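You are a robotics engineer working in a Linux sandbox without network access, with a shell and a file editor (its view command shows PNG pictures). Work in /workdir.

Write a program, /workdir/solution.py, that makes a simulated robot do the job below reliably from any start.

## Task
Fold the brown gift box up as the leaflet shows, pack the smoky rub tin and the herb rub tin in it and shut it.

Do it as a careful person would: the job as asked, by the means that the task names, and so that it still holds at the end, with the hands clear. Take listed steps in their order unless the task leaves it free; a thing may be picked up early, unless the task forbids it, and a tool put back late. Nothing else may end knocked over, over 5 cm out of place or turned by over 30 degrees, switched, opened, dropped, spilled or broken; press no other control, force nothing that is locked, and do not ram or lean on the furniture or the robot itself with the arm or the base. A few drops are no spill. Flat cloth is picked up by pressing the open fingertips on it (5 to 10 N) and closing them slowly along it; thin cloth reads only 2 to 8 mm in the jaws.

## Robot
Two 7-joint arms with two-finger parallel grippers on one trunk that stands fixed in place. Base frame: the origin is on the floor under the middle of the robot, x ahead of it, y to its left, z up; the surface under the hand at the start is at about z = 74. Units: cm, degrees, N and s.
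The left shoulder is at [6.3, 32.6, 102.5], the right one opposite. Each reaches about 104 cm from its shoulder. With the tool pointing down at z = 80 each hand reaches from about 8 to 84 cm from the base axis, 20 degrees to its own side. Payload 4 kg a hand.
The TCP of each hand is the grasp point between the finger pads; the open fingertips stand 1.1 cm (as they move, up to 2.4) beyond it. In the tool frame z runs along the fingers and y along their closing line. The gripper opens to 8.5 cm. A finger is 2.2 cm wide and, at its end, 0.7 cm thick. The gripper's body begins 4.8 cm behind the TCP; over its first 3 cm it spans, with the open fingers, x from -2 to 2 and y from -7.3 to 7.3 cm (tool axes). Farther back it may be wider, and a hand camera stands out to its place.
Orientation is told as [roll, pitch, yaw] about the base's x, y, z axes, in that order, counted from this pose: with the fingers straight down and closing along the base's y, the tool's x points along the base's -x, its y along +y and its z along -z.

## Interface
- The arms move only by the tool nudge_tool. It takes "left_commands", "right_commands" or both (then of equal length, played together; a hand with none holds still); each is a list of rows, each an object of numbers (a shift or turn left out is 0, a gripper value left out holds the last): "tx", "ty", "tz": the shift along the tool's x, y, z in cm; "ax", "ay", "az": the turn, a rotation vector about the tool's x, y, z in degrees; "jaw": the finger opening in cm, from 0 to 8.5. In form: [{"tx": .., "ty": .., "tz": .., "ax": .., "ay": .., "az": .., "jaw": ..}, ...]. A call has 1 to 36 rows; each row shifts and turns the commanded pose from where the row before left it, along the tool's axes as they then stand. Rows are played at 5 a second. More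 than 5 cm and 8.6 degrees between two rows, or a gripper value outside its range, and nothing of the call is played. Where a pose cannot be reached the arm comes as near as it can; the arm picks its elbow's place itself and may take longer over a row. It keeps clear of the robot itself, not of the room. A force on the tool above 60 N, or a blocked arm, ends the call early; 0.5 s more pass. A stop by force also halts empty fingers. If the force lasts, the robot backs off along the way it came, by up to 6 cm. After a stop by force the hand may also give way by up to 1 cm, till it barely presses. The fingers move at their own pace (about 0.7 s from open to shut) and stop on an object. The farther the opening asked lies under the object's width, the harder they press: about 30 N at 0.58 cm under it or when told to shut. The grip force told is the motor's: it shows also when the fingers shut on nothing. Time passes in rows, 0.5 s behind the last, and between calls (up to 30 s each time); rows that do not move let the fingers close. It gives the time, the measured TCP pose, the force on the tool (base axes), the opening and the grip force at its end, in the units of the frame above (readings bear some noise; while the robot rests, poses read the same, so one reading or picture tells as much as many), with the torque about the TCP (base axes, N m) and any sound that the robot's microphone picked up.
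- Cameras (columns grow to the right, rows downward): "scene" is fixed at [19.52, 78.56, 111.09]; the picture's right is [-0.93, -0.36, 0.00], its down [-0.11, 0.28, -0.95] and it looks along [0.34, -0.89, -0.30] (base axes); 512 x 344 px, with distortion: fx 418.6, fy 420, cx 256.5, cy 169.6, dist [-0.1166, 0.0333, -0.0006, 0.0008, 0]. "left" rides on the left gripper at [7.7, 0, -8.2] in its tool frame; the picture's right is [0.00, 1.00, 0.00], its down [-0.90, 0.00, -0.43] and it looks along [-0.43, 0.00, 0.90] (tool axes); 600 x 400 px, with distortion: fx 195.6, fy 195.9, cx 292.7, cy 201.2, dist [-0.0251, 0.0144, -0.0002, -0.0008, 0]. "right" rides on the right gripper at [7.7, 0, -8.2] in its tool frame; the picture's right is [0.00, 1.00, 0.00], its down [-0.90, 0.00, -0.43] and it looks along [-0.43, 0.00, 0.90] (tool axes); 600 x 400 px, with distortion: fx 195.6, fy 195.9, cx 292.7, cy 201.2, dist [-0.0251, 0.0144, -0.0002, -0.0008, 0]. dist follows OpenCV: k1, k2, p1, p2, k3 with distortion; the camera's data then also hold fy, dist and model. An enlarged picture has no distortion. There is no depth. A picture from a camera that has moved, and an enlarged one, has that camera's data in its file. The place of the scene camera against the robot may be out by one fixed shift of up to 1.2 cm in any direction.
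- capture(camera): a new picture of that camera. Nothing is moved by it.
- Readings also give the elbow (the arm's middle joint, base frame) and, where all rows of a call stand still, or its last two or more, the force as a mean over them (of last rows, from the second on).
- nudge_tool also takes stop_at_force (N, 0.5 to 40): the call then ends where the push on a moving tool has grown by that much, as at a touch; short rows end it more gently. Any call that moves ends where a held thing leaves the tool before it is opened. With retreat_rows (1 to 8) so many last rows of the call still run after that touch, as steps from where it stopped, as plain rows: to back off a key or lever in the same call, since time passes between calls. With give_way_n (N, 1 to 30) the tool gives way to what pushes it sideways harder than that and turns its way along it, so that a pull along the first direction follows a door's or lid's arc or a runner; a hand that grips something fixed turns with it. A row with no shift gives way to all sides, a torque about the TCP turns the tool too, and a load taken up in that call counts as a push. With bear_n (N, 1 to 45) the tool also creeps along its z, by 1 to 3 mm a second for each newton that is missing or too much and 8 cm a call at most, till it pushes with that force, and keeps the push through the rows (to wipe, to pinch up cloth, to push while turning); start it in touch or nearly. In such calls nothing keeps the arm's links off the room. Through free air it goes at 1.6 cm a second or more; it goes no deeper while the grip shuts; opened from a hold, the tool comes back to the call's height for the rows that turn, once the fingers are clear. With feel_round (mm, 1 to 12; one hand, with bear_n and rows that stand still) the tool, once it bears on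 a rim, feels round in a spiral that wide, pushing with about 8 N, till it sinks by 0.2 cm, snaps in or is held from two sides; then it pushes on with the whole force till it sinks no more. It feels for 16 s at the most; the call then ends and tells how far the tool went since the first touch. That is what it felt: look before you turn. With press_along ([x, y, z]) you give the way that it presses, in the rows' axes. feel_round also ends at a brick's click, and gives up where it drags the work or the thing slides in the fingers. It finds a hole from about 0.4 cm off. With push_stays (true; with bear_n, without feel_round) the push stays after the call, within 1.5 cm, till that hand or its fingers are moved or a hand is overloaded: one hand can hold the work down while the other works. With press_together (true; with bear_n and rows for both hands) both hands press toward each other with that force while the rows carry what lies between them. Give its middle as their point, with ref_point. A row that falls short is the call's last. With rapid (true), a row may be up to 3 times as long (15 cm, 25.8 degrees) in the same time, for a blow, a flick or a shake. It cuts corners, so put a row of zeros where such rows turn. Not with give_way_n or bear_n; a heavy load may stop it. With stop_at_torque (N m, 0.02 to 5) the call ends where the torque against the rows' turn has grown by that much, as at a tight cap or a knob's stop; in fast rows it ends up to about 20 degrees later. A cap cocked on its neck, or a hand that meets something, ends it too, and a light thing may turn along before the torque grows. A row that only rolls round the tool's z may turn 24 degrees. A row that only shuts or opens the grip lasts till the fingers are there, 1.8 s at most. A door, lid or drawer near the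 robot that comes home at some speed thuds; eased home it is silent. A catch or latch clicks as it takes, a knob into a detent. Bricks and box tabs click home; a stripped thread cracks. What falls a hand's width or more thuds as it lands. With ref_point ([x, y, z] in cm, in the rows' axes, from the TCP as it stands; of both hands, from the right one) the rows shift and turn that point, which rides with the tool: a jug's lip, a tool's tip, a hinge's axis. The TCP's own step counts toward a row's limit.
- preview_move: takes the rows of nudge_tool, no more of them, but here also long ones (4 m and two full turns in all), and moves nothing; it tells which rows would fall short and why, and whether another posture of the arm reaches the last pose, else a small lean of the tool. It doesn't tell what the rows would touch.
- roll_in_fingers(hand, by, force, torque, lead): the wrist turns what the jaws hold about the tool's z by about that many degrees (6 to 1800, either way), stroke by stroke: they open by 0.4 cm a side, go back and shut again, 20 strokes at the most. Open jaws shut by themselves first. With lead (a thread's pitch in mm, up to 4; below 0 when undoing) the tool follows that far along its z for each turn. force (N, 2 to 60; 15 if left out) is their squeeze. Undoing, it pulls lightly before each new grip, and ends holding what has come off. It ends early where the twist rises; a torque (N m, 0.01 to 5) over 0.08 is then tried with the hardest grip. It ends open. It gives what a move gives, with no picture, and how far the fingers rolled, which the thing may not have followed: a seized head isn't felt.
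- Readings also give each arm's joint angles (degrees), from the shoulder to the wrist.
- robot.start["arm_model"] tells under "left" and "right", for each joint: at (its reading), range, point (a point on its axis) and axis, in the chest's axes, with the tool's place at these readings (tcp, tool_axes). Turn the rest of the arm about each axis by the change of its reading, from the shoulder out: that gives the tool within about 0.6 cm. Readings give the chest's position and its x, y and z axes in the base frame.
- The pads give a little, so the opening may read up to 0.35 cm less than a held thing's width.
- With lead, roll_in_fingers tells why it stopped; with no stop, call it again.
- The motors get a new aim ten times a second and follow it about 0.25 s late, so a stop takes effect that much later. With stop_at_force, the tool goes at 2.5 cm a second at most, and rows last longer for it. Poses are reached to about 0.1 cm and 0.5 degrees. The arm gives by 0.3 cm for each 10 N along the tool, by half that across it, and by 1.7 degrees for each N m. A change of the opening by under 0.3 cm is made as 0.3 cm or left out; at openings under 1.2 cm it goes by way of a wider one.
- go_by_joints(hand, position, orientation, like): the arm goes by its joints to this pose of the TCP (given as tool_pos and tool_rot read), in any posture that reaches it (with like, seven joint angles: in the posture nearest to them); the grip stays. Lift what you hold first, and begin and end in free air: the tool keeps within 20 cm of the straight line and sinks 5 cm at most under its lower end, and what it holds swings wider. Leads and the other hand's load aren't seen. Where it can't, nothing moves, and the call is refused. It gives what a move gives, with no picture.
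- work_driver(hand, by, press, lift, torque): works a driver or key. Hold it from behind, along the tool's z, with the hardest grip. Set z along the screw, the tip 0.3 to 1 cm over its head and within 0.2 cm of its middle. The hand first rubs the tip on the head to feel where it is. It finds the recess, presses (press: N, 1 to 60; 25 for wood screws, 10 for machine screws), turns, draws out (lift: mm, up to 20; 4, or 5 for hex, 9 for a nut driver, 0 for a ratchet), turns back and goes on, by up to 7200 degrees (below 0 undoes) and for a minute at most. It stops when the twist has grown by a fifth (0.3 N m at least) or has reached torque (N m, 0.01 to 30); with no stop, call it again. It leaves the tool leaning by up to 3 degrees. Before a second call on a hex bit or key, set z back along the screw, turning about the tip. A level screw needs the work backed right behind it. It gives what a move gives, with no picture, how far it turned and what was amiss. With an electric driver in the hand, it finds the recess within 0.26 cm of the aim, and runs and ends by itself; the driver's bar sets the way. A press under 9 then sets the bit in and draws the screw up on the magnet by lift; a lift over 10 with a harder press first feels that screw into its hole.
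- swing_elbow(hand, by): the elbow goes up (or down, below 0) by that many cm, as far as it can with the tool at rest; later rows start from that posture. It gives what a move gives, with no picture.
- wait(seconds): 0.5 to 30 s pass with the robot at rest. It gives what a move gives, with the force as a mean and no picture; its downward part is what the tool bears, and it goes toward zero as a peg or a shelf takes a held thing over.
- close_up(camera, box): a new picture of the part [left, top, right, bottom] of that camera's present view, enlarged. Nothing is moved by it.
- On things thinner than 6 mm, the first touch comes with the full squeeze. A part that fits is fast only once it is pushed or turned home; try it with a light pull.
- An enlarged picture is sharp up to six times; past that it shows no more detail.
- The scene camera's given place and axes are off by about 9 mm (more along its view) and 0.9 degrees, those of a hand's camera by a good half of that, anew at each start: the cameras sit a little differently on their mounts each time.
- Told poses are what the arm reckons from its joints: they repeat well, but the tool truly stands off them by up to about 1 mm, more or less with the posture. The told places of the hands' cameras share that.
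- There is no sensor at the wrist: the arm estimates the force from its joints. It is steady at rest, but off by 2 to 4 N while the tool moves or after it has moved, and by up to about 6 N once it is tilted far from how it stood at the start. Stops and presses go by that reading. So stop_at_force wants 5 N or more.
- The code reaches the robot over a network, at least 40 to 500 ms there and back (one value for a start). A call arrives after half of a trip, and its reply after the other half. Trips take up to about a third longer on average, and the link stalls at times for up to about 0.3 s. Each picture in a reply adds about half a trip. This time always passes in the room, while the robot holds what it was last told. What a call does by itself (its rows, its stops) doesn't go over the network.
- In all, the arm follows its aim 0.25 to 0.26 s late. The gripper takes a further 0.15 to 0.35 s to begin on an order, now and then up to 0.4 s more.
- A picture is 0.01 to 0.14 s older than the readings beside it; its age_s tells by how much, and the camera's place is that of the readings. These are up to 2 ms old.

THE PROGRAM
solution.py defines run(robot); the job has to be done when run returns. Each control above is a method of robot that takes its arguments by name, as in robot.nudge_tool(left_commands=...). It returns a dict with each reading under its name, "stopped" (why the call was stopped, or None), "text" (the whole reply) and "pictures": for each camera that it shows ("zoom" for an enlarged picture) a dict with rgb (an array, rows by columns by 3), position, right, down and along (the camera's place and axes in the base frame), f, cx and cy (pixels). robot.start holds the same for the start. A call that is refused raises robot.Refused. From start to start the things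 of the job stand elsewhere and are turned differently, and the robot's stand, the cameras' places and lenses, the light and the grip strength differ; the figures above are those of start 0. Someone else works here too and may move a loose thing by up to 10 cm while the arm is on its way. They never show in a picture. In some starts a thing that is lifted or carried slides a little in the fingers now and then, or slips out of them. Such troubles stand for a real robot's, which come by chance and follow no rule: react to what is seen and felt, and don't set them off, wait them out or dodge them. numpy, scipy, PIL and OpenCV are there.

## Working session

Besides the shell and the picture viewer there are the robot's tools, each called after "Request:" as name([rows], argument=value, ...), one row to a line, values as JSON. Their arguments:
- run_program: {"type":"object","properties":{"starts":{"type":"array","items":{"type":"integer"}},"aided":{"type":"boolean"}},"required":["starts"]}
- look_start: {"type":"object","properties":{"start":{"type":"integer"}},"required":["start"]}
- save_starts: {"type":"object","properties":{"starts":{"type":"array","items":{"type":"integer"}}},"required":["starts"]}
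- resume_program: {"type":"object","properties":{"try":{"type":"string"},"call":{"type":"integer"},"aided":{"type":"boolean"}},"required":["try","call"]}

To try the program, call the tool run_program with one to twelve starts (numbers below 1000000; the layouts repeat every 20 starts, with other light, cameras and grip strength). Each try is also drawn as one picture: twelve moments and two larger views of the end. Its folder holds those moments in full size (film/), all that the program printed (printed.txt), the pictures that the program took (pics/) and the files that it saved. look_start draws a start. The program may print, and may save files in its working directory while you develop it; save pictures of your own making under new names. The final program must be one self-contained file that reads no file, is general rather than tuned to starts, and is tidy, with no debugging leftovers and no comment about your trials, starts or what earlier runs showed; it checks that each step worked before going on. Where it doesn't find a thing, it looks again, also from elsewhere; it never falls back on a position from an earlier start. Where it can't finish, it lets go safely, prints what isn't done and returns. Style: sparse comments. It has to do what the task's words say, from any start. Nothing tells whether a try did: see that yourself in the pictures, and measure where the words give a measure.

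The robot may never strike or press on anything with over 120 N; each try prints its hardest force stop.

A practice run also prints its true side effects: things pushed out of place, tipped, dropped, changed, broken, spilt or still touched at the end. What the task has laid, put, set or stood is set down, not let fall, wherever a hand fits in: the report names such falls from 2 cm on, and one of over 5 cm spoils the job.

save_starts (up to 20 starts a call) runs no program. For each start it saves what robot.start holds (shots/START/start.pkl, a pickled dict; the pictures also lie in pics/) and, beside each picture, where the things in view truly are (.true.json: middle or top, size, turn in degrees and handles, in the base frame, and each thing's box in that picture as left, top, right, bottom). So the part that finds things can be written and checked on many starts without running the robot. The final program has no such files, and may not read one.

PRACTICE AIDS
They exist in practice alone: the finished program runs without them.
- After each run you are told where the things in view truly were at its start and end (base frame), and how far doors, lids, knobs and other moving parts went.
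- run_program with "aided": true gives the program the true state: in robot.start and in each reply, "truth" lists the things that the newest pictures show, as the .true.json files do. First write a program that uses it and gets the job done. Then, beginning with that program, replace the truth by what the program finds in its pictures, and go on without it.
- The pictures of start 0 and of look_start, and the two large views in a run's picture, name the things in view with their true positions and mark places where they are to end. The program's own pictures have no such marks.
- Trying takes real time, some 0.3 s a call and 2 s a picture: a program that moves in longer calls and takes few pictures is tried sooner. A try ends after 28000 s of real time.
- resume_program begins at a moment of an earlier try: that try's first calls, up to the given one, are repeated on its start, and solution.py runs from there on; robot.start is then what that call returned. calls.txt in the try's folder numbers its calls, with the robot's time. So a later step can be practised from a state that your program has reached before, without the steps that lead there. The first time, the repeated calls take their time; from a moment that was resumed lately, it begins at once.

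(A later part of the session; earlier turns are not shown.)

Request:
run_program(starts=[9,29,49,69], aided=true)

```text
start 9: the program ran to its end; ended at 94 s after 44 calls; force stops 1, the hardest at 60 N; side effects: gift lid is still touched; picture: runs/022_start9/film.png
truly, at the start (base frame, cm): brown gift box middle [43.1, -1.8, 74.1], turned 179.0 degrees; smoky rub tin middle [55.9, 13.4, 75.2], turned 132.0 degrees; brown gift box inside top [43.1, -2.2, 74.3], turned 179.0 degrees; herb rub tin middle [40.1, -45.0, 75.2], turned -117.0 degrees; brown gift box front wall middle [43.2, 6.0, 74.1], turned to 0.0 degrees (shut 90.0, open 0.0); brown gift box tuck flap middle [42.6, -24.8, 74.1], turned to -0.0 degrees (shut 90.0, open 0.0); brown gift box left front ear middle [53.5, 5.7, 74.1], turned to -0.0 degrees (shut 90.0, open 0.0); brown gift box right front ear middle [33.0, 6.1, 74.1], turned to -0.0 degrees (shut 90.0, open 0.0); brown gift box left lid wing middle [52.0, -17.7, 74.1], turned to 0.0 degrees (shut 90.0, open 0.0); brown gift box lid middle [42.8, -17.5, 74.1], turned to -0.0 degrees (shut 90.0, open 0.0); brown gift box left outer wall middle [54.2, -2.1, 74.1], turned to -0.0 degrees (shut 90.0, open 0.0); brown gift box right outer wall middle [32.0, -1.6, 74.1], turned to -0.0 degrees (shut 90.0, open 0.0); brown gift box left wall top middle [57.3, -2.1, 74.1], turned to -0.0 degrees (shut 90.0, open 0.0); brown gift box right wall top middle [28.9, -1.6, 74.1], turned to -0.0 degrees (shut 90.0, open 0.0); brown gift box left inner wall middle [60.3, -2.2, 74.1], turned to -0.0 degrees (shut 90.0, open 0.0); brown gift box right inner wall middle [25.9, -1.5, 74.1], turned to -0.0 degrees (shut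 90.0, open 0.0)
truly, at the end (base frame, cm): brown gift box middle [43.0, -10.0, 74.2], turned 179.0 degrees; smoky rub tin middle [55.9, 13.4, 75.2], turned 132.0 degrees; brown gift box inside top [43.0, -10.4, 74.3], turned 179.0 degrees; herb rub tin middle [40.1, -45.0, 75.2], turned -117.0 degrees; brown gift box tuck flap middle [42.7, -33.0, 74.2], turned to 0.8 degrees (shut 90.0, open 0.0); brown gift box lid middle [42.8, -25.6, 74.1], turned to 0.0 degrees (shut 90.0, open 0.0); brown gift box left lid wing middle [52.0, -25.8, 74.2], turned to 0.1 degrees (shut 90.0, open 0.0); brown gift box right lid wing middle [33.6, -25.5, 74.2], turned to 0.7 degrees (shut 90.0, open 0.0); brown gift box back wall middle [42.9, -17.9, 74.2], turned to -0.1 degrees (shut 90.0, open 0.0); brown gift box left back ear middle [53.1, -17.9, 74.2], turned to 0.5 degrees (shut 90.0, open 0.0); brown gift box right back ear middle [32.7, -17.6, 74.2], turned to 0.6 degrees (shut 90.0, open 0.0); brown gift box left outer wall middle [54.1, -10.1, 74.2], turned to 0.2 degrees (shut 90.0, open 0.0); brown gift box right outer wall middle [31.9, -9.8, 74.2], turned to 0.1 degrees (shut 90.0, open 0.0); brown gift box left wall top middle [57.2, -10.2, 74.2], turned to -0.2 degrees (shut 90.0, open 0.0); brown gift box right wall top middle [28.8, -9.8, 74.2], turned to -0.1 degrees (shut 90.0, open 0.0); brown gift box left inner wall middle [60.2, -10.2, 74.2], turned to -0.1 degrees (shut 90.0, open 0.0)
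truly, parts that move: brown gift box front wall turns from 90 (shut) to 0 (open) degrees: 0 at the start, 0 to 55.9 on the way, 24.9 at the end; brown gift box tuck flap turns from 90 (shut) to 0 (open) degrees: -0 at the start, -0 to 0.8 on the way, 0.8 at the end; brown gift box left front ear turns from 90 (shut) to 0 (open) degrees: -0 at the start, -0 to 0.3 on the way, 0.3 at the end; brown gift box right front ear turns from 90 (shut) to 0 (open) degrees: -0 at the start, -0 to -0 on the way, 0 at the end; brown gift box left lid wing turns from 90 (shut) to 0 (open) degrees: 0 at the start, 0 to 0.1 on the way, 0.1 at the end; brown gift box lid turns from 90 (shut) to 0 (open) degrees: -0 at the start, -0 to 0.1 on the way, 0 at the end; brown gift box left outer wall turns from 90 (shut) to 0 (open) degrees: -0 at the start, -0 to 0.9 on the way, 0.2 at the end; brown gift box right outer wall turns from 90 (shut) to 0 (open) degrees: -0 at the start, -0 to 0.8 on the way, 0.1 at the end

start 29: the program ran to its end; ended at 53 s after 24 calls; force stops 1, the hardest at 60 N; side effects: gift flap is still touched; picture: runs/022_start29/film.png
truly, at the start (base frame, cm): brown gift box middle [43.1, -1.8, 74.1], turned 179.0 degrees; smoky rub tin middle [55.9, 13.4, 75.2], turned 132.0 degrees; brown gift box inside top [43.1, -2.2, 74.3], turned 179.0 degrees; herb rub tin middle [40.1, -45.0, 75.2], turned -117.0 degrees; brown gift box left front ear middle [53.5, 5.7, 74.1], turned to -0.0 degrees (shut 90.0, open 0.0); brown gift box front wall middle [43.2, 6.0, 74.1], turned to 0.0 degrees (shut 90.0, open 0.0); brown gift box left outer wall middle [54.2, -2.1, 74.1], turned to -0.0 degrees (shut 90.0, open 0.0); brown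 gift box left wall top middle [57.3, -2.1, 74.1], turned to -0.0 degrees (shut 90.0, open 0.0); brown gift box left inner wall middle [60.3, -2.2, 74.1], turned to -0.0 degrees (shut 90.0, open 0.0); brown gift box right front ear middle [33.0, 6.1, 74.1], turned to -0.0 degrees (shut 90.0, open 0.0); brown gift box left back ear middle [53.2, -9.8, 74.1], turned to 0.0 degrees (shut 90.0, open 0.0); brown gift box tuck flap middle [42.6, -24.8, 74.1], turned to -0.0 degrees (shut 90.0, open 0.0); brown gift box back wall middle [42.9, -9.8, 74.1], turned to -0.0 degrees (shut 90.0, open 0.0); brown gift box right outer wall middle [32.0, -1.6, 74.1], turned to -0.0 degrees (shut 90.0, open 0.0); brown gift box lid middle [42.8, -17.5, 74.1], turned to -0.0 degrees (shut 90.0, open 0.0); brown gift box left lid wing middle [52.0, -17.7, 74.1], turned to 0.0 degrees (shut 90.0, open 0.0)
truly, at the end (base frame, cm): brown gift box middle [43.0, -7.0, 74.2], turned 179.0 degrees; smoky rub tin middle [55.9, 13.4, 75.2], turned 132.0 degrees; brown gift box inside top [43.0, -7.4, 74.3], turned 179.0 degrees; herb rub tin middle [40.1, -45.0, 75.2], turned -117.0 degrees; brown gift box tuck flap middle [42.4, -30.0, 74.1], turned to 0.0 degrees (shut 90.0, open 0.0); brown gift box lid middle [42.6, -22.6, 74.1], turned to 0.1 degrees (shut 90.0, open 0.0); brown gift box right lid wing middle [33.4, -22.5, 74.2], turned to 0.4 degrees (shut 90.0, open 0.0); brown gift box left lid wing middle [51.8, -22.9, 74.2], turned to 0.6 degrees (shut 90.0, open 0.0); brown gift box back wall middle [42.8, -14.9, 74.2], turned to -0.2 degrees (shut 90.0, open 0.0); brown gift box right back ear middle [32.6, -14.5, 74.2], turned to 0.0 degrees (shut 90.0, open 0.0); brown gift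 box left back ear middle [53.0, -15.0, 74.2], turned to 0.1 degrees (shut 90.0, open 0.0); brown gift box right outer wall middle [31.9, -6.7, 74.2], turned to 0.0 degrees (shut 90.0, open 0.0); brown gift box left outer wall middle [54.1, -7.3, 74.2], turned to 0.2 degrees (shut 90.0, open 0.0); brown gift box right wall top middle [28.8, -6.6, 74.2], turned to 0.0 degrees (shut 90.0, open 0.0); brown gift box left wall top middle [57.2, -7.4, 74.2], turned to 0.0 degrees (shut 90.0, open 0.0); brown gift box right inner wall middle [25.8, -6.6, 74.2], turned to 0.0 degrees (shut 90.0, open 0.0)
truly, parts that move: brown gift box left front ear turns from 90 (shut) to 0 (open) degrees: -0 at the start, -0 to 0.1 on the way, 0.1 at the end; brown gift box front wall turns from 90 (shut) to 0 (open) degrees: 0 at the start, 0 to 49.5 on the way, 21.8 at the end; brown gift box left outer wall turns from 90 (shut) to 0 (open) degrees: -0 at the start, -0 to 0.9 on the way, 0.2 at the end; brown gift box left wall top turns from 90 (shut) to 0 (open) degrees: -0 at the start, -0.1 to -0 on the way, 0 at the end; brown gift box left inner wall turns from 90 (shut) to 0 (open) degrees: -0 at the start, -0.1 to -0 on the way, -0 at the end; brown gift box right front ear turns from 90 (shut) to 0 (open) degrees: -0 at the start, -0 to 0.3 on the way, 0.3 at the end; brown gift box left back ear turns from 90 (shut) to 0 (open) degrees: 0 at the start, 0 to 0.2 on the way, 0.1 at the end; brown gift box tuck flap turns from 90 (shut) to 0 (open) degrees: -0 at the start, -0 to 0.1 on the way, 0 at the end

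start 49: the program ran to its end; ended at 116 s after 61 calls; force stops 0; side effects: none; picture: runs/022_start49/film.png
truly, at the start (base frame, cm): brown gift box middle [43.1, -1.8, 74.1], turned 179.0 degrees; smoky rub tin middle [55.9, 13.4, 75.2], turned 132.0 degrees; brown gift box inside top [43.1, -2.2, 74.3], turned 179.0 degrees; herb rub tin middle [40.1, -45.0, 75.2], turned -117.0 degrees; brown gift box tuck flap middle [42.6, -24.8, 74.1], turned to -0.0 degrees (shut 90.0, open 0.0); brown gift box left lid wing middle [52.0, -17.7, 74.1], turned to 0.0 degrees (shut 90.0, open 0.0); brown gift box lid middle [42.8, -17.5, 74.1], turned to -0.0 degrees (shut 90.0, open 0.0); brown gift box front wall middle [43.2, 6.0, 74.1], turned to 0.0 degrees (shut 90.0, open 0.0); brown gift box left front ear middle [53.5, 5.7, 74.1], turned to -0.0 degrees (shut 90.0, open 0.0); brown gift box right front ear middle [33.0, 6.1, 74.1], turned to -0.0 degrees (shut 90.0, open 0.0); brown gift box left back ear middle [53.2, -9.8, 74.1], turned to 0.0 degrees (shut 90.0, open 0.0); brown gift box right lid wing middle [33.6, -17.4, 74.1], turned to 0.0 degrees (shut 90.0, open 0.0); brown gift box back wall middle [42.9, -9.8, 74.1], turned to -0.0 degrees (shut 90.0, open 0.0); gift box leaflet middle [85.0, -22.5, 87.3], turned -95.0 degrees; brown gift box left outer wall middle [54.2, -2.1, 74.1], turned to -0.0 degrees (shut 90.0, open 0.0); brown gift box right outer wall middle [32.0, -1.6, 74.1], turned to -0.0 degrees (shut 90.0, open 0.0)
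truly, at the end (base frame, cm): brown gift box middle [42.7, 1.3, 74.2], turned 179.0 degrees; smoky rub tin middle [55.9, 13.4, 75.2], turned 132.0 degrees; brown gift box inside top [42.7, 0.9, 74.3], turned 179.0 degrees; herb rub tin middle [40.1, -45.0, 75.2], turned -117.0 degrees; brown gift box tuck flap middle [42.3, -21.6, 74.5], turned to 8.7 degrees (shut 90.0, open 0.0); brown gift box lid middle [42.5, -14.3, 74.2], turned to -0.4 degrees (shut 90.0, open 0.0); brown gift box right lid wing middle [33.3, -14.2, 74.2], turned to 1.1 degrees (shut 90.0, open 0.0); brown gift box left lid wing middle [51.6, -14.5, 74.2], turned to 0.7 degrees (shut 90.0, open 0.0); brown gift box back wall middle [42.6, -6.6, 74.2], turned to -0.0 degrees (shut 90.0, open 0.0); brown gift box right back ear middle [32.4, -6.2, 74.2], turned to 0.4 degrees (shut 90.0, open 0.0); brown gift box left back ear middle [52.8, -6.6, 74.2], turned to 0.4 degrees (shut 90.0, open 0.0); brown gift box front wall middle [42.9, 8.4, 76.1], turned to 46.2 degrees (shut 90.0, open 0.0); brown gift box left front ear middle [53.1, 8.1, 76.0], turned to 0.5 degrees (shut 90.0, open 0.0); brown gift box right outer wall middle [31.6, 1.5, 74.2], turned to 0.0 degrees (shut 90.0, open 0.0); brown gift box right front ear middle [32.6, 8.5, 76.0], turned to 0.0 degrees (shut 90.0, open 0.0); brown gift box left outer wall middle [53.8, 1.1, 74.2], turned to 0.0 degrees (shut 90.0, open 0.0)
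truly, parts that move: brown gift box tuck flap turns from 90 (shut) to 0 (open) degrees: -0 at the start, -0 to 33.6 on the way, 8.7 at the end; brown gift box left lid wing turns from 90 (shut) to 0 (open) degrees: 0 at the start, 0 to 0.7 on the way, 0.7 at the end; brown gift box lid turns from 90 (shut) to 0 (open) degrees: -0 at the start, -0.7 to -0 on the way, -0.4 at the end; brown gift box front wall turns from 90 (shut) to 0 (open) degrees: 0 at the start, 0 to 64.5 on the way, 46.2 at the end; brown gift box left front ear turns from 90 (shut) to 0 (open) degrees: -0 at the start, -0 to 0.6 on the way, 0.5 at the end; brown gift box right front ear turns from 90 (shut) to 0 (open) degrees: -0 at the start, -0 to -0 on the way, 0 at the end; brown gift box left back ear turns from 90 (shut) to 0 (open) degrees: 0 at the start, 0 to 0.5 on the way, 0.4 at the end; brown gift box right lid wing turns from 90 (shut) to 0 (open) degrees: 0 at the start, 0 to 1.1 on the way, 1.1 at the end

start 69: the program ran to its end; ended at 167 s after 93 calls; force stops 0; side effects: none; picture: runs/022_start69/film.png
truly, at the start (base frame, cm): brown gift box middle [43.1, -1.8, 74.1], turned 179.0 degrees; smoky rub tin middle [55.9, 13.4, 75.2], turned 132.0 degrees; brown gift box inside top [43.1, -2.2, 74.3], turned 179.0 degrees; herb rub tin middle [40.1, -45.0, 75.2], turned -117.0 degrees; brown gift box front wall middle [43.2, 6.0, 74.1], turned to 0.0 degrees (shut 90.0, open 0.0); brown gift box left front ear middle [53.5, 5.7, 74.1], turned to -0.0 degrees (shut 90.0, open 0.0); brown gift box tuck flap middle [42.6, -24.8, 74.1], turned to -0.0 degrees (shut 90.0, open 0.0); brown gift box right front ear middle [33.0, 6.1, 74.1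], turned to -0.0 degrees (shut 90.0, open 0.0); brown gift box left outer wall middle [54.2, -2.1, 74.1], turned to -0.0 degrees (shut 90.0, open 0.0); brown gift box left lid wing middle [52.0, -17.7, 74.1], turned to 0.0 degrees (shut 90.0, open 0.0); brown gift box right outer wall middle [32.0, -1.6, 74.1], turned to -0.0 degrees (shut 90.0, open 0.0); brown gift box left wall top middle [57.3, -2.1, 74.1], turned to -0.0 degrees (shut 90.0, open 0.0); brown gift box lid middle [42.8, -17.5, 74.1], turned to -0.0 degrees (shut 90.0, open 0.0); brown gift box right wall top middle [28.9, -1.6, 74.1], turned to -0.0 degrees (shut 90.0, open 0.0); brown gift box left inner wall middle [60.3, -2.2, 74.1], turned to -0.0 degrees (shut 90.0, open 0.0); brown gift box back wall middle [42.9, -9.8, 74.1], turned to -0.0 degrees (shut 90.0, open 0.0)
truly, at the end (base frame, cm): brown gift box middle [43.0, -3.8, 74.2], turned 178.0 degrees; smoky rub tin middle [55.9, 13.4, 75.2], turned 132.0 degrees; brown gift box inside top [43.0, -4.2, 74.3], turned 178.0 degrees; herb rub tin middle [40.5, -45.3, 75.2], turned -89.0 degrees; brown gift box left front ear middle [53.5, 3.5, 75.0], turned to 0.1 degrees (shut 90.0, open 0.0); brown gift box left outer wall middle [54.1, -4.2, 74.2], turned to 0.2 degrees (shut 90.0, open 0.0); brown gift box front wall middle [43.3, 3.9, 75.0], turned to 19.3 degrees (shut 90.0, open 0.0); brown gift box left wall top middle [57.2, -4.3, 74.2], turned to -0.1 degrees (shut 90.0, open 0.0); brown gift box left inner wall middle [60.2, -4.4, 74.2], turned to -0.1 degrees (shut 90.0, open 0.0); brown gift box left back ear middle [53.0, -11.9, 74.2], turned to 0.3 degrees (shut 90.0, open 0.0); brown gift box back wall middle [42.8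, -11.7, 74.2], turned to -0.0 degrees (shut 90.0, open 0.0); brown gift box right front ear middle [33.1, 4.1, 75.0], turned to 0.4 degrees (shut 90.0, open 0.0); brown gift box right outer wall middle [31.9, -3.5, 74.2], turned to 0.2 degrees (shut 90.0, open 0.0); brown gift box left lid wing middle [51.7, -19.8, 74.2], turned to 0.4 degrees (shut 90.0, open 0.0); brown gift box right back ear middle [32.6, -11.3, 74.2], turned to 0.2 degrees (shut 90.0, open 0.0); brown gift box lid middle [42.5, -19.5, 74.2], turned to 0.3 degrees (shut 90.0, open 0.0)
truly, parts that move: brown gift box front wall turns from 90 (shut) to 0 (open) degrees: 0 at the start, 0 to 49.9 on the way, 19.3 at the end; brown gift box left front ear turns from 90 (shut) to 0 (open) degrees: -0 at the start, -0 to 0.1 on the way, 0.1 at the end; brown gift box tuck flap turns from 90 (shut) to 0 (open) degrees: -0 at the start, -0 to 90.4 on the way, 55.8 at the end; brown gift box right front ear turns from 90 (shut) to 0 (open) degrees: -0 at the start, -0 to 0.4 on the way, 0.4 at the end; brown gift box left outer wall turns from 90 (shut) to 0 (open) degrees: -0 at the start, -0 to 0.3 on the way, 0.2 at the end; brown gift box left lid wing turns from 90 (shut) to 0 (open) degrees: 0 at the start, 0 to 0.4 on the way, 0.4 at the end; brown gift box right outer wall turns from 90 (shut) to 0 (open) degrees: -0 at the start, -0 to 0.5 on the way, 0.2 at the end; brown gift box left wall top turns from 90 (shut) to 0 (open) degrees: -0 at the start, -0.1 to -0 on the way, -0.1 at the end
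```

```bash
cd /workdir; for s in 9 29 49 69; do echo == $s; cat runs/022_start$s/log.txt | sed 's/, 74.[0-9]\]/]/' | cut -c1-125 | head -48; done
```

```text
== 9
last 139 (1.0, (1.1, 1.3, 1.5, 1.6))
sq t24.7  box[43.2, -2.2] 179.0 t0 L:F[-4  9 20] w5.55 e1.1 R:F[ 2 -2 -1] w8.51 e0.1 
roll9 g15.3 t25.9 FW=11 box[43.2, -2.2] 179.0 t0 L:F[-5  9 21] w5.66 e1.1 R:F[ 2 -2 -1] w8.51 e0.1 
  STOP stopped in row 3 (left hand): the held thing left the tool; the commanded pose is now the 
roll21 g1.6 t28.6 FW=3 box[43.0, -2.1] 179.0 t0 L:F[0 0 7] w5.4 e0.3 R:F[ 2 -2 -1] w8.51 e0.0 
roll33 g0.0 t29.8 FW=3 box[43.1, -2.1] 179.0 t0 L:F[-1  2  4] w5.32 e0.1 R:F[ 2 -2 -1] w8.51 e0.0 
roll48 g0.0 t31.6 FW=3 box[43.1, -2.4] 179.0 t0 L:F[-6  7 15] w4.98 e0.7 R:F[ 2 -2 -1] w8.51 e0.0 
off t35.6 FW=3 box[43.0, -3.0] 179.0 t0 L:F[-1  0  0] w7.07 e0.1 R:F[ 2 -1  0] w8.51 e0.1 
sq t41.5 FW=3 box[43.1, -3.4] 179.0 t0 L:F[-5 13 25] w5.55 e1.1 R:F[ 2 -1  0] w8.51 e0.1 
roll9 g16.6 t42.6 FW=13 box[43.1, -3.5] 179.0 t0 L:F[-3 11 22] w5.78 e1.1 R:F[ 2 -1  0] w8.51 e0.0 
roll21 g18.3 t43.8 FW=22 box[43.1, -3.5] 179.0 t0 L:F[-1 10 19] w6.04 e0.9 R:F[2 0 1] w8.51 e0.0 
roll33 g16.1 t45.0 FW=33 box[43.1, -3.9] 179.0 t0 L:F[ 0  6 16] w5.85 e0.8 R:F[2 0 1] w8.51 e0.0 
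  STOP stopped in row 4 (left hand): the held thing left the tool; the commanded pose is now the 
roll48 g0.0 t47.9 FW=10 box[43.1, -4.5] 179.0 t0 L:F[-4  7 19] w4.9 e0.6 R:F[2 0 1] w8.51 e0.0 
off t51.2 FW=10 box[43.0, -4.6] 179.0 t0 L:F[0 2 0] w7.03 e0.1 R:F[2 0 0] w8.51 e0.1 
sq t57.1 FW=10 box[43.1, -4.7] 179.0 t0 L:F[-5 12 26] w5.62 e1.1 R:F[2 0 0] w8.51 e0.1 
roll9 g15.8 t58.3 FW=20 box[43.1, -5.1] 179.0 t0 L:F[-4  7 23] w5.74 e1.0 R:F[1 0 0] w8.51 e0.0 
roll21 g17.4 t59.5 FW=30 box[43.1, -5.1] 179.0 t0 L:F[-2 11 20] w5.89 e0.9 R:F[ 2 -1  0] w8.51 e0.0 
roll33 g14.6 t60.7 FW=42 box[43.1, -5.2] 179.0 t0 L:F[-2  8 21] w5.81 e0.9 R:F[ 2 -1  0] w8.51 e0.0 
roll48 g11.3 t62.6 FW=56 box[43.1, -5.6] 179.0 t0 L:F[-3  7 20] w5.66 e0.9 R:F[2 0 1] w8.51 e0.0 
off t66.3 FW=24 box[43.0, -5.5] 179.0 t0 L:F[ 0 -1  0] w7.07 e0.2 R:F[ 2 -1  0] w8.51 e0.1 
clamp t73.1 FW=29 box[43.0, -8.3] 179.0 t0 L:F[0 4 1] w0.57 e0.2 R:F[ 3 -1  1] w8.51 e0.1 
  STOP stopped in row 13 (left hand): the held thing left the tool; the commanded pose is now the
over t82.2 FW=25 box[43.0, -10.4] 179.0 t0 L:F[-1  1 -2] w0.0 e0.0 R:F[ 3 -1  1] w8.51 e0.1 
front t86.4 FW=25 box[43.0, -10.4] 179.0 t0 L:F[-1  2 -2] w3.0 e0.1 R:F[ 3 -1  1] w8.51 e0.1 
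  STOP stopped in row 4 (right hand): the force on the tool passed its limit at 60 N (the reading
FAILED the arm was stopped: stopped in row 4 (right hand): the force on the tool passed its limit at 60 N (the readings are f
== 29
last 145 (1.2, (1.1, 1.2, 1.3, 1.4))
sq t12.8  box[43.1, -2.1] 178.0 t0 L:F[-4 10 26] w5.25 e1.2 R:F[1 0 2] w8.51 e0.1 
roll9 g15.6 t14.3 FW=11 box[43.2, -2.4] 178.0 t0 L:F[-2  8 23] w5.15 e1.2 R:F[1 0 2] w8.51 e0.1 
roll21 g15.8 t15.8 FW=23 box[43.2, -2.4] 178.0 t0 L:F[-2  6 23] w5.15 e1.1 R:F[1 0 2] w8.51 e0.1 
roll33 g16.3 t17.2 FW=35 box[43.2, -2.4] 179.0 t0 L:F[-2  6 24] w5.21 e1.2 R:F[0 0 2] w8.51 e0.1 
roll48 g14.4 t19.3 FW=50 box[43.2, -2.4] 179.0 t0 L:F[-1  7 23] w5.21 e1.2 R:F[1 0 2] w8.51 e0.1 
off t23.2 FW=21 box[43.1, -2.4] 179.0 t0 L:F[ 0  0 -1] w6.8 e0.2 R:F[0 0 1] w8.51 e0.0 
clamp t29.6 FW=31 box[43.0, -4.9] 179.0 t0 L:F[1 1 2] w0.56 e0.2 R:F[0 0 2] w8.51 e0.0 
  STOP stopped in row 14 (left hand): the held thing left the tool; the commanded pose is now the
over t39.1 FW=22 box[42.9, -7.9] 178.0 t0 L:F[1 0 0] w0.0 e0.1 R:F[ 0 -1  1] w8.51 e0.0 
front t43.6 FW=22 box[42.9, -7.9] 178.0 t0 L:F[ 0  0 -2] w3.0 e0.1 R:F[0 0 1] w8.51 e0.0 
  STOP stopped in row 6 (right hand): the force on the tool passed its limit at 60 N (the reading
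FAILED the arm was stopped: stopped in row 6 (right hand): the force on the tool passed its limit at 60 N (the readings are f
== 49
last 150 (1.0, (1.1, 1.4, 1.7, 1.9))
sq t9.9  box[43.1, -2.1] 179.0 t0 L:F[-4 11 22] w5.37 e1.2 R:F[ 0  1 -1] w8.53 e0.1 
roll9 g17.4 t11.2 FW=9 box[43.2, -2.5] 178.0 t0 L:F[-3  7 22] w5.51 e1.2 R:F[ 0  0 -1] w8.53 e0.0 
roll21 g19.9 t12.5 FW=21 box[43.2, -2.5] 178.0 t0 L:F[-4  7 23] w5.59 e1.2 R:F[ 0  1 -1] w8.53 e0.0 
roll33 g20.4 t13.7 FW=32 box[43.2, -2.5] 178.0 t0 L:F[-1  7 24] w5.64 e1.2 R:F[ 0  1 -1] w8.53 e0.1 
  STOP stopped in row 6 (left hand): the held thing left the tool; the commanded pose is now the 
roll48 g0.0 t17.0 FW=14 box[43.3, -2.6] 178.0 t0 L:F[ 4  2 19] w4.89 e1.0 R:F[-1  1 -1] w8.53 e0.1 
off t21.1 FW=14 box[43.1, -3.1] 178.0 t0 L:F[0 0 0] w7.05 e0.0 R:F[ 0  1 -1] w8.53 e0.1 
sq t27.8 FW=15 box[43.1, -3.4] 178.0 t0 L:F[-5  9 24] w5.24 e1.2 R:F[ 0  1 -1] w8.53 e0.1 
roll9 g16.4 t29.8 FW=26 box[43.1, -3.4] 178.0 t0 L:F[-4 10 26] w5.43 e1.2 R:F[ 0  2 -1] w8.53 e0.1 
roll21 g19.1 t31.0 FW=37 box[43.1, -3.5] 178.0 t0 L:F[-3 10 26] w5.56 e1.2 R:F[ 0  1 -1] w8.53 e0.1 
roll33 g16.0 t32.7 FW=49 box[43.1, -3.5] 178.0 t0 L:F[-3 10 24] w5.59 e1.3 R:F[ 0  2 -1] w8.53 e0.1 
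roll48 g14.6 t34.5 FW=64 box[43.2, -3.6] 177.0 t0 L:F[-1 10 24] w5.56 e1.3 R:F[ 0  2 -1] w8.53 e0.1 
off t39.1 FW=29 box[43.0, -3.8] 178.0 t0 L:F[-1 -1  0] w7.05 e0.1 R:F[0 2 0] w8.53 e0.0 
clamp t46.0 FW=40 box[43.1, -5.8] 178.0 t0 L:F[-1  4  5] w0.59 e0.3 R:F[0 1 0] w8.53 e0.0 
over t55.0 FW=47 box[43.1, -6.2] 178.0 t0 L:F[ 1 -1  6] w0.68 e0.5 R:F[-1  1  0] w8.53 e0.0 
front t60.2 FW=47 box[43.1, -6.2] 178.0 t0 L:F[0 1 0] w3.0 e0.1 R:F[-1  1  0] w8.53 e0.0 
sq t69.3 FW=47 box[43.0, -5.9] 178.0 t0 L:F[-1  0  0] w0.0 e0.1 R:F[ -2 -12  27] w4.64 e1.3 
roll9 g17.7 t71.0 TF=11 FW=47 box[43.0, -5.8] 178.0 t0 L:F[-1  0  0] w0.0 e0.1 R:F[ -4 -11  30] w4.75 e1.4 
roll21 g25.3 t72.3 TF=22 FW=47 box[43.0, -5.8] 178.0 t0 L:F[-1  0  0] w0.0 e0.1 R:F[-4 -9 31] w5.05 e1.4 
roll33 g25.3 t73.5 TF=32 FW=47 box[43.0, -5.8] 178.0 t0 L:F[-1  0  0] w0.0 e0.1 R:F[ -2 -11  28] w5.13 e1.4 
  STOP stopped in row 1 (right hand): the held thing left the tool; the commanded pose is now the
roll48 g0.0 t76.5 FW=47 box[42.8, -4.3] 179.0 t0 L:F[-1  0  0] w0.0 e0.0 R:F[ -3 -10  26] w4.05 e1.1 
off t80.5 TF=8 FW=47 box[42.7, -3.4] 179.0 t0 L:F[-1  0  0] w0.0 e0.0 R:F[-1 -1 -1] w6.37 e0.1 
sq t86.9 TF=8 FW=46 box[42.6, -3.2] 179.0 t0 L:F[-1  0  0] w0.0 e0.0 R:F[ -3 -11  29] w4.72 e1.3 
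roll9 g21.8 t88.6 TF=19 FW=46 box[42.6, -3.1] 179.0 t0 L:F[-1  0 -1] w0.0 e0.0 R:F[ -3 -12  35] w4.72 e1.4 
roll21 g24.9 t90.3 TF=27 FW=46 box[42.6, -3.0] 179.0 t0 L:F[-1  0  0] w0.0 e0.0 R:F[-2 -9 27] w5.51 e1.1 
  STOP stopped in row 3 (right hand): the held thing left the tool; the commanded pose is now the
roll33 g0.2 t92.9 TF=3 FW=46 box[42.6, -1.4] 179.0 t0 L:F[ 0  0 -1] w0.0 e0.0 R:F[-2 -3 11] w4.51 e0.3 
roll48 g0.0 t94.7 FW=46 box[42.7, -1.3] 179.0 t0 L:F[ 0  0 -1] w0.0 e0.0 R:F[ -4 -10  29] w4.08 e1.1 
off t98.1 TF=7 FW=46 box[42.5, -0.7] 179.0 t0 L:F[-1 -1  0] w0.0 e0.0 R:F[ 0 -1 -1] w6.29 e0.1 
sq t105.0 TF=7 FW=46 box[42.6, -0.6] 180.0 t0 L:F[-1  0  0] w0.0 e0.0 R:F[ -3 -12  28] w4.72 e1.3 
roll9 g20.9 t106.7 TF=18 FW=46 box[42.6, -0.3] 180.0 t0 L:F[0 0 0] w0.0 e0.0 R:F[ -3 -11  35] w4.72 e1.4 
roll21 g25.7 t107.9 TF=27 FW=46 box[42.6, -0.3] 180.0 t0 L:F[0 0 0] w0.0 e0.0 R:F[ -2 -10  29] w5.29 e1.2 
roll33 g22.1 t109.1 TF=34 FW=46 box[42.9, 0.0] 179.0 t0 L:F[-1  0  0] w0.0 e0.0 R:F[ 0 -6 19] w5.51 e0.9 
  STOP stopped in row 5 (right hand): the held thing left the tool; the commanded pose is now the
roll48 g0.1 t112.1 FW=46 box[42.8, 1.2] 179.0 t0 L:F[-1  0 -1] w0.0 e0.0 R:F[-4 -7 27] w4.13 e1.0 
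off t116.0 TF=9 FW=46 box[42.7, 1.3] 179.0 t0 L:F[-1  0  0] w0.0 e0.0 R:F[-1  0  0] w6.37 e0.1 
FAILED tuck flap
== 69
last 162 (1.3, (1.0, 1.3, 1.5, 1.6))
sq t25.2  box[43.3, -2.6] 179.0 t0 L:F[-3  8 22] w4.83 e1.1 R:F[-2  1  2] w8.51 e0.0 
roll9 g18.0 t26.3 FW=10 box[43.3, -2.8] 179.0 t0 L:F[-2  8 24] w5.09 e1.2 R:F[-2  2  2] w8.51 e0.0 
roll21 g20.3 t27.5 FW=22 box[43.3, -2.8] 179.0 t0 L:F[-4  7 24] w5.13 e1.3 R:F[-2  2  2] w8.51 e0.0 
roll33 g19.9 t28.6 FW=34 box[43.3, -2.8] 179.0 t0 L:F[-4  5 24] w5.13 e1.3 R:F[-2  2  1] w8.51 e0.0 
roll48 g15.8 t30.4 FW=50 box[43.3, -2.8] 179.0 t0 L:F[-3  5 27] w5.05 e1.4 R:F[-2  2  1] w8.51 e0.1 
off t34.4 FW=19 box[43.1, -2.6] 179.0 t0 L:F[-1  1  0] w6.73 e0.1 R:F[0 2 2] w8.51 e0.0 
clamp t40.1 FW=19 box[42.9, -5.4] 178.0 t0 L:F[-1  0  0] w0.0 e0.1 R:F[-1  2  2] w8.51 e0.0 
over t49.0 FW=19 box[42.9, -5.4] 178.0 t0 L:F[0 0 0] w0.0 e0.1 R:F[0 2 0] w8.51 e0.0 
front t52.9 FW=19 box[42.9, -5.4] 178.0 t0 L:F[-1  2 -1] w3.0 e0.1 R:F[-1  2  0] w8.51 e0.0 
sq t60.8 FW=19 box[42.9, -4.8] 179.0 t0 L:F[ 1  0 -1] w0.0 e0.2 R:F[ -4 -10  27] w4.41 e1.1 
roll9 g20.0 t62.0 FW=19 TF=12 box[43.0, -4.7] 178.0 t0 L:F[ 0  0 -2] w0.0 e0.2 R:F[-4 -9 34] w4.41 e1.3 
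roll21 g22.2 t63.1 FW=19 TF=24 box[43.0, -4.7] 178.0 t0 L:F[ 1  0 -2] w0.0 e0.2 R:F[-5 -6 34] w4.45 e1.5 
roll33 g22.6 t64.3 FW=19 TF=36 box[43.0, -4.7] 178.0 t0 L:F[ 1  0 -2] w0.0 e0.2 R:F[-3 -7 37] w4.48 e1.5 
roll48 g19.7 t66.0 FW=19 TF=52 box[43.0, -4.7] 178.0 t0 L:F[ 1  0 -1] w0.0 e0.2 R:F[-2 -5 35] w4.37 e1.6 
off t69.9 FW=19 TF=22 box[42.9, -4.6] 178.0 t0 L:F[ 0  0 -1] w0.0 e0.1 R:F[1 1 0] w5.97 e0.1 
hold t74.4 FW=19 TF=22 box[42.9, -4.7] 178.0 t0 L:F[-4  4 13] w0.0 e0.7 R:F[-1  2 15] w0.0 e0.4 
under t77.1 FW=19 TF=90 L=3 box[43.1, -3.7] 178.0 t0 L:F[-1  7 12] w0.0 e0.8 R:F[1 0 1] w0.0 e0.3 
up t80.4 FW=19 TF=56 box[43.1, -3.7] 178.0 t0 L:F[ 0  6 12] w0.0 e0.8 R:F[0 0 1] w0.0 e0.2 
over t81.9 FW=19 TF=56 box[43.1, -3.7] 178.0 t0 L:F[-1  6 12] w0.0 e0.8 R:F[-2  0  2] w0.0 e0.2 
clamp t89.6 FW=19 TF=56 box[43.1, -3.8] 178.0 t0 L:F[-1  0 -1] w0.0 e0.1 R:F[-1  0  3] w0.0 e0.2 
again t92.9 FW=19 TF=56 box[43.1, -3.8] 178.0 t0 L:F[-1  1  0] w0.0 e0.2 R:F[ 0 -1  2] w0.0 e0.2 
again t95.7 FW=19 TF=56 box[43.1, -3.8] 178.0 t0 L:F[-1  0  0] w0.0 e0.1 R:F[-2  2  2] w0.0 e0.2 
push142 t97.2 FW=19 TF=56 box[43.1, -3.8] 178.0 t0 L:F[-1  0  0] w0.0 e0.1 R:F[-1  2  0] w0.0 e0.2 
push147 t98.1 FW=19 TF=56 box[43.1, -3.8] 178.0 t0 L:F[-1  0  0] w0.0 e0.1 R:F[0 0 1] w0.0 e0.2 
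push152 t99.1 FW=19 TF=56 box[43.1, -3.8] 178.0 t0 L:F[-1  0  0] w0.0 e0.1 R:F[-1  2  1] w0.0 e0.2 
push156 t99.8 FW=19 TF=56 box[43.1, -3.8] 178.0 t0 L:F[-1  0  0] w0.0 e0.1 R:F[-1  2  1] w0.0 e0.2 
push160 t100.6 FW=19 TF=56 box[43.1, -3.8] 178.0 t0 L:F[-1  0  0] w0.0 e0.1 R:F[0 2 2] w0.0 e0.2 
push163 t101.4 FW=19 TF=56 box[43.1, -3.8] 178.0 t0 L:F[-1  0  0] w0.0 e0.1 R:F[-1  2  3] w0.0 e0.2 
push166 t102.1 FW=19 TF=56 box[43.1, -3.8] 178.0 t0 L:F[-1  0  0] w0.0 e0.1 R:F[-1  1  3] w0.0 e0.2 
push169 t102.9 FW=19 TF=56 box[43.1, -3.8] 178.0 t0 L:F[-1  0  0] w0.0 e0.1 R:F[-2  1  2] w0.0 e0.2 
push172 t103.6 FW=19 TF=56 box[43.1, -3.8] 178.0 t0 L:F[-1  0  0] w0.0 e0.1 R:F[-2  1  2] w0.0 e0.2 
push175 t104.4 FW=19 TF=56 box[43.1, -3.8] 178.0 t0 L:F[-1  0  0] w0.0 e0.1 R:F[-2  2  2] w0.0 e0.3 
push178 t105.2 FW=19 TF=56 box[43.1, -3.8] 178.0 t0 L:F[-1  0  0] w0.0 e0.1 R:F[-1  2  3] w0.0 e0.3 
push181 t105.9 FW=19 TF=56 box[43.1, -3.8] 178.0 t0 L:F[-1  0  0] w0.0 e0.1 R:F[0 1 6] w0.0 e0.2 
push184 t106.7 FW=19 TF=56 box[43.1, -3.8] 178.0 t0 L:F[-1  0  0] w0.0 e0.1 R:F[-1  0 10] w0.0 e0.3 
pushed t106.7 FW=19 TF=56 box[43.1, -3.8] 178.0 t0 L:F[-1  0  0] w0.0 e0.1 R:F[-1  0 10] w0.0 e0.3 
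free t111.5 FW=19 TF=56 box[43.0, -3.8] 178.0 t0 L:F[ 0  0 -1] w0.0 e0.1 R:F[-1  0  1] w0.0 e0.1 
turned t121.6 FW=19 TF=56 box[43.0, -3.8] 178.0 t0 L:F[-1  0  0] w0.0 e0.2 R:F[0 2 2] w0.0 e0.0 
held t130.3 FW=19 TF=56 box[43.0, -3.8] 178.0 t0 L:F[-1  0  0] w0.0 e0.2 R:F[-1  1  3] w0.0 e0.0 
  KEY right hand out of reach, approached as far as the arm can row 6 (row 6: joint 4 at its end (1 is at the shoulder); shor
ear t132.7 FW=19 TF=56 box[43.0, -3.8] 178.0 t0 L:F[-1  0  0] w0.0 e0.2 R:F[-1  2  2] w0.0 e18.0 
ear off t134.9 FW=19 TF=56 box[43.0, -3.8] 178.0 t0 L:F[-2  0  0] w0.0 e0.1 R:F[0 1 2] w0.0 e26.8 
  KEY right hand out of reach, approached as far as the arm can row 2 (row 2: the arm would meet the robot's body; short by 0
ear t135.9 FW=19 TF=56 box[43.0, -3.8] 178.0 t0 L:F[-1  0  0] w0.0 e0.1 R:F[0 0 2] w0.0 e37.6 
  KEY right hand out of reach, approached as far as the arm can row 4 (row 4: the arm would meet the robot's body; short by 1
ear off t140.0 FW=19 TF=56 box[43.0, -3.8] 178.0 t0 L:F[-2  0  0] w0.0 e0.1 R:F[0 0 0] w0.0 e36.1 
lift t142.8 FW=19 TF=56 box[43.0, -3.8] 178.0 t0 L:F[-1  1  0] w0.0 e0.1 R:F[3 0 2] w0.0 e37.6 
```

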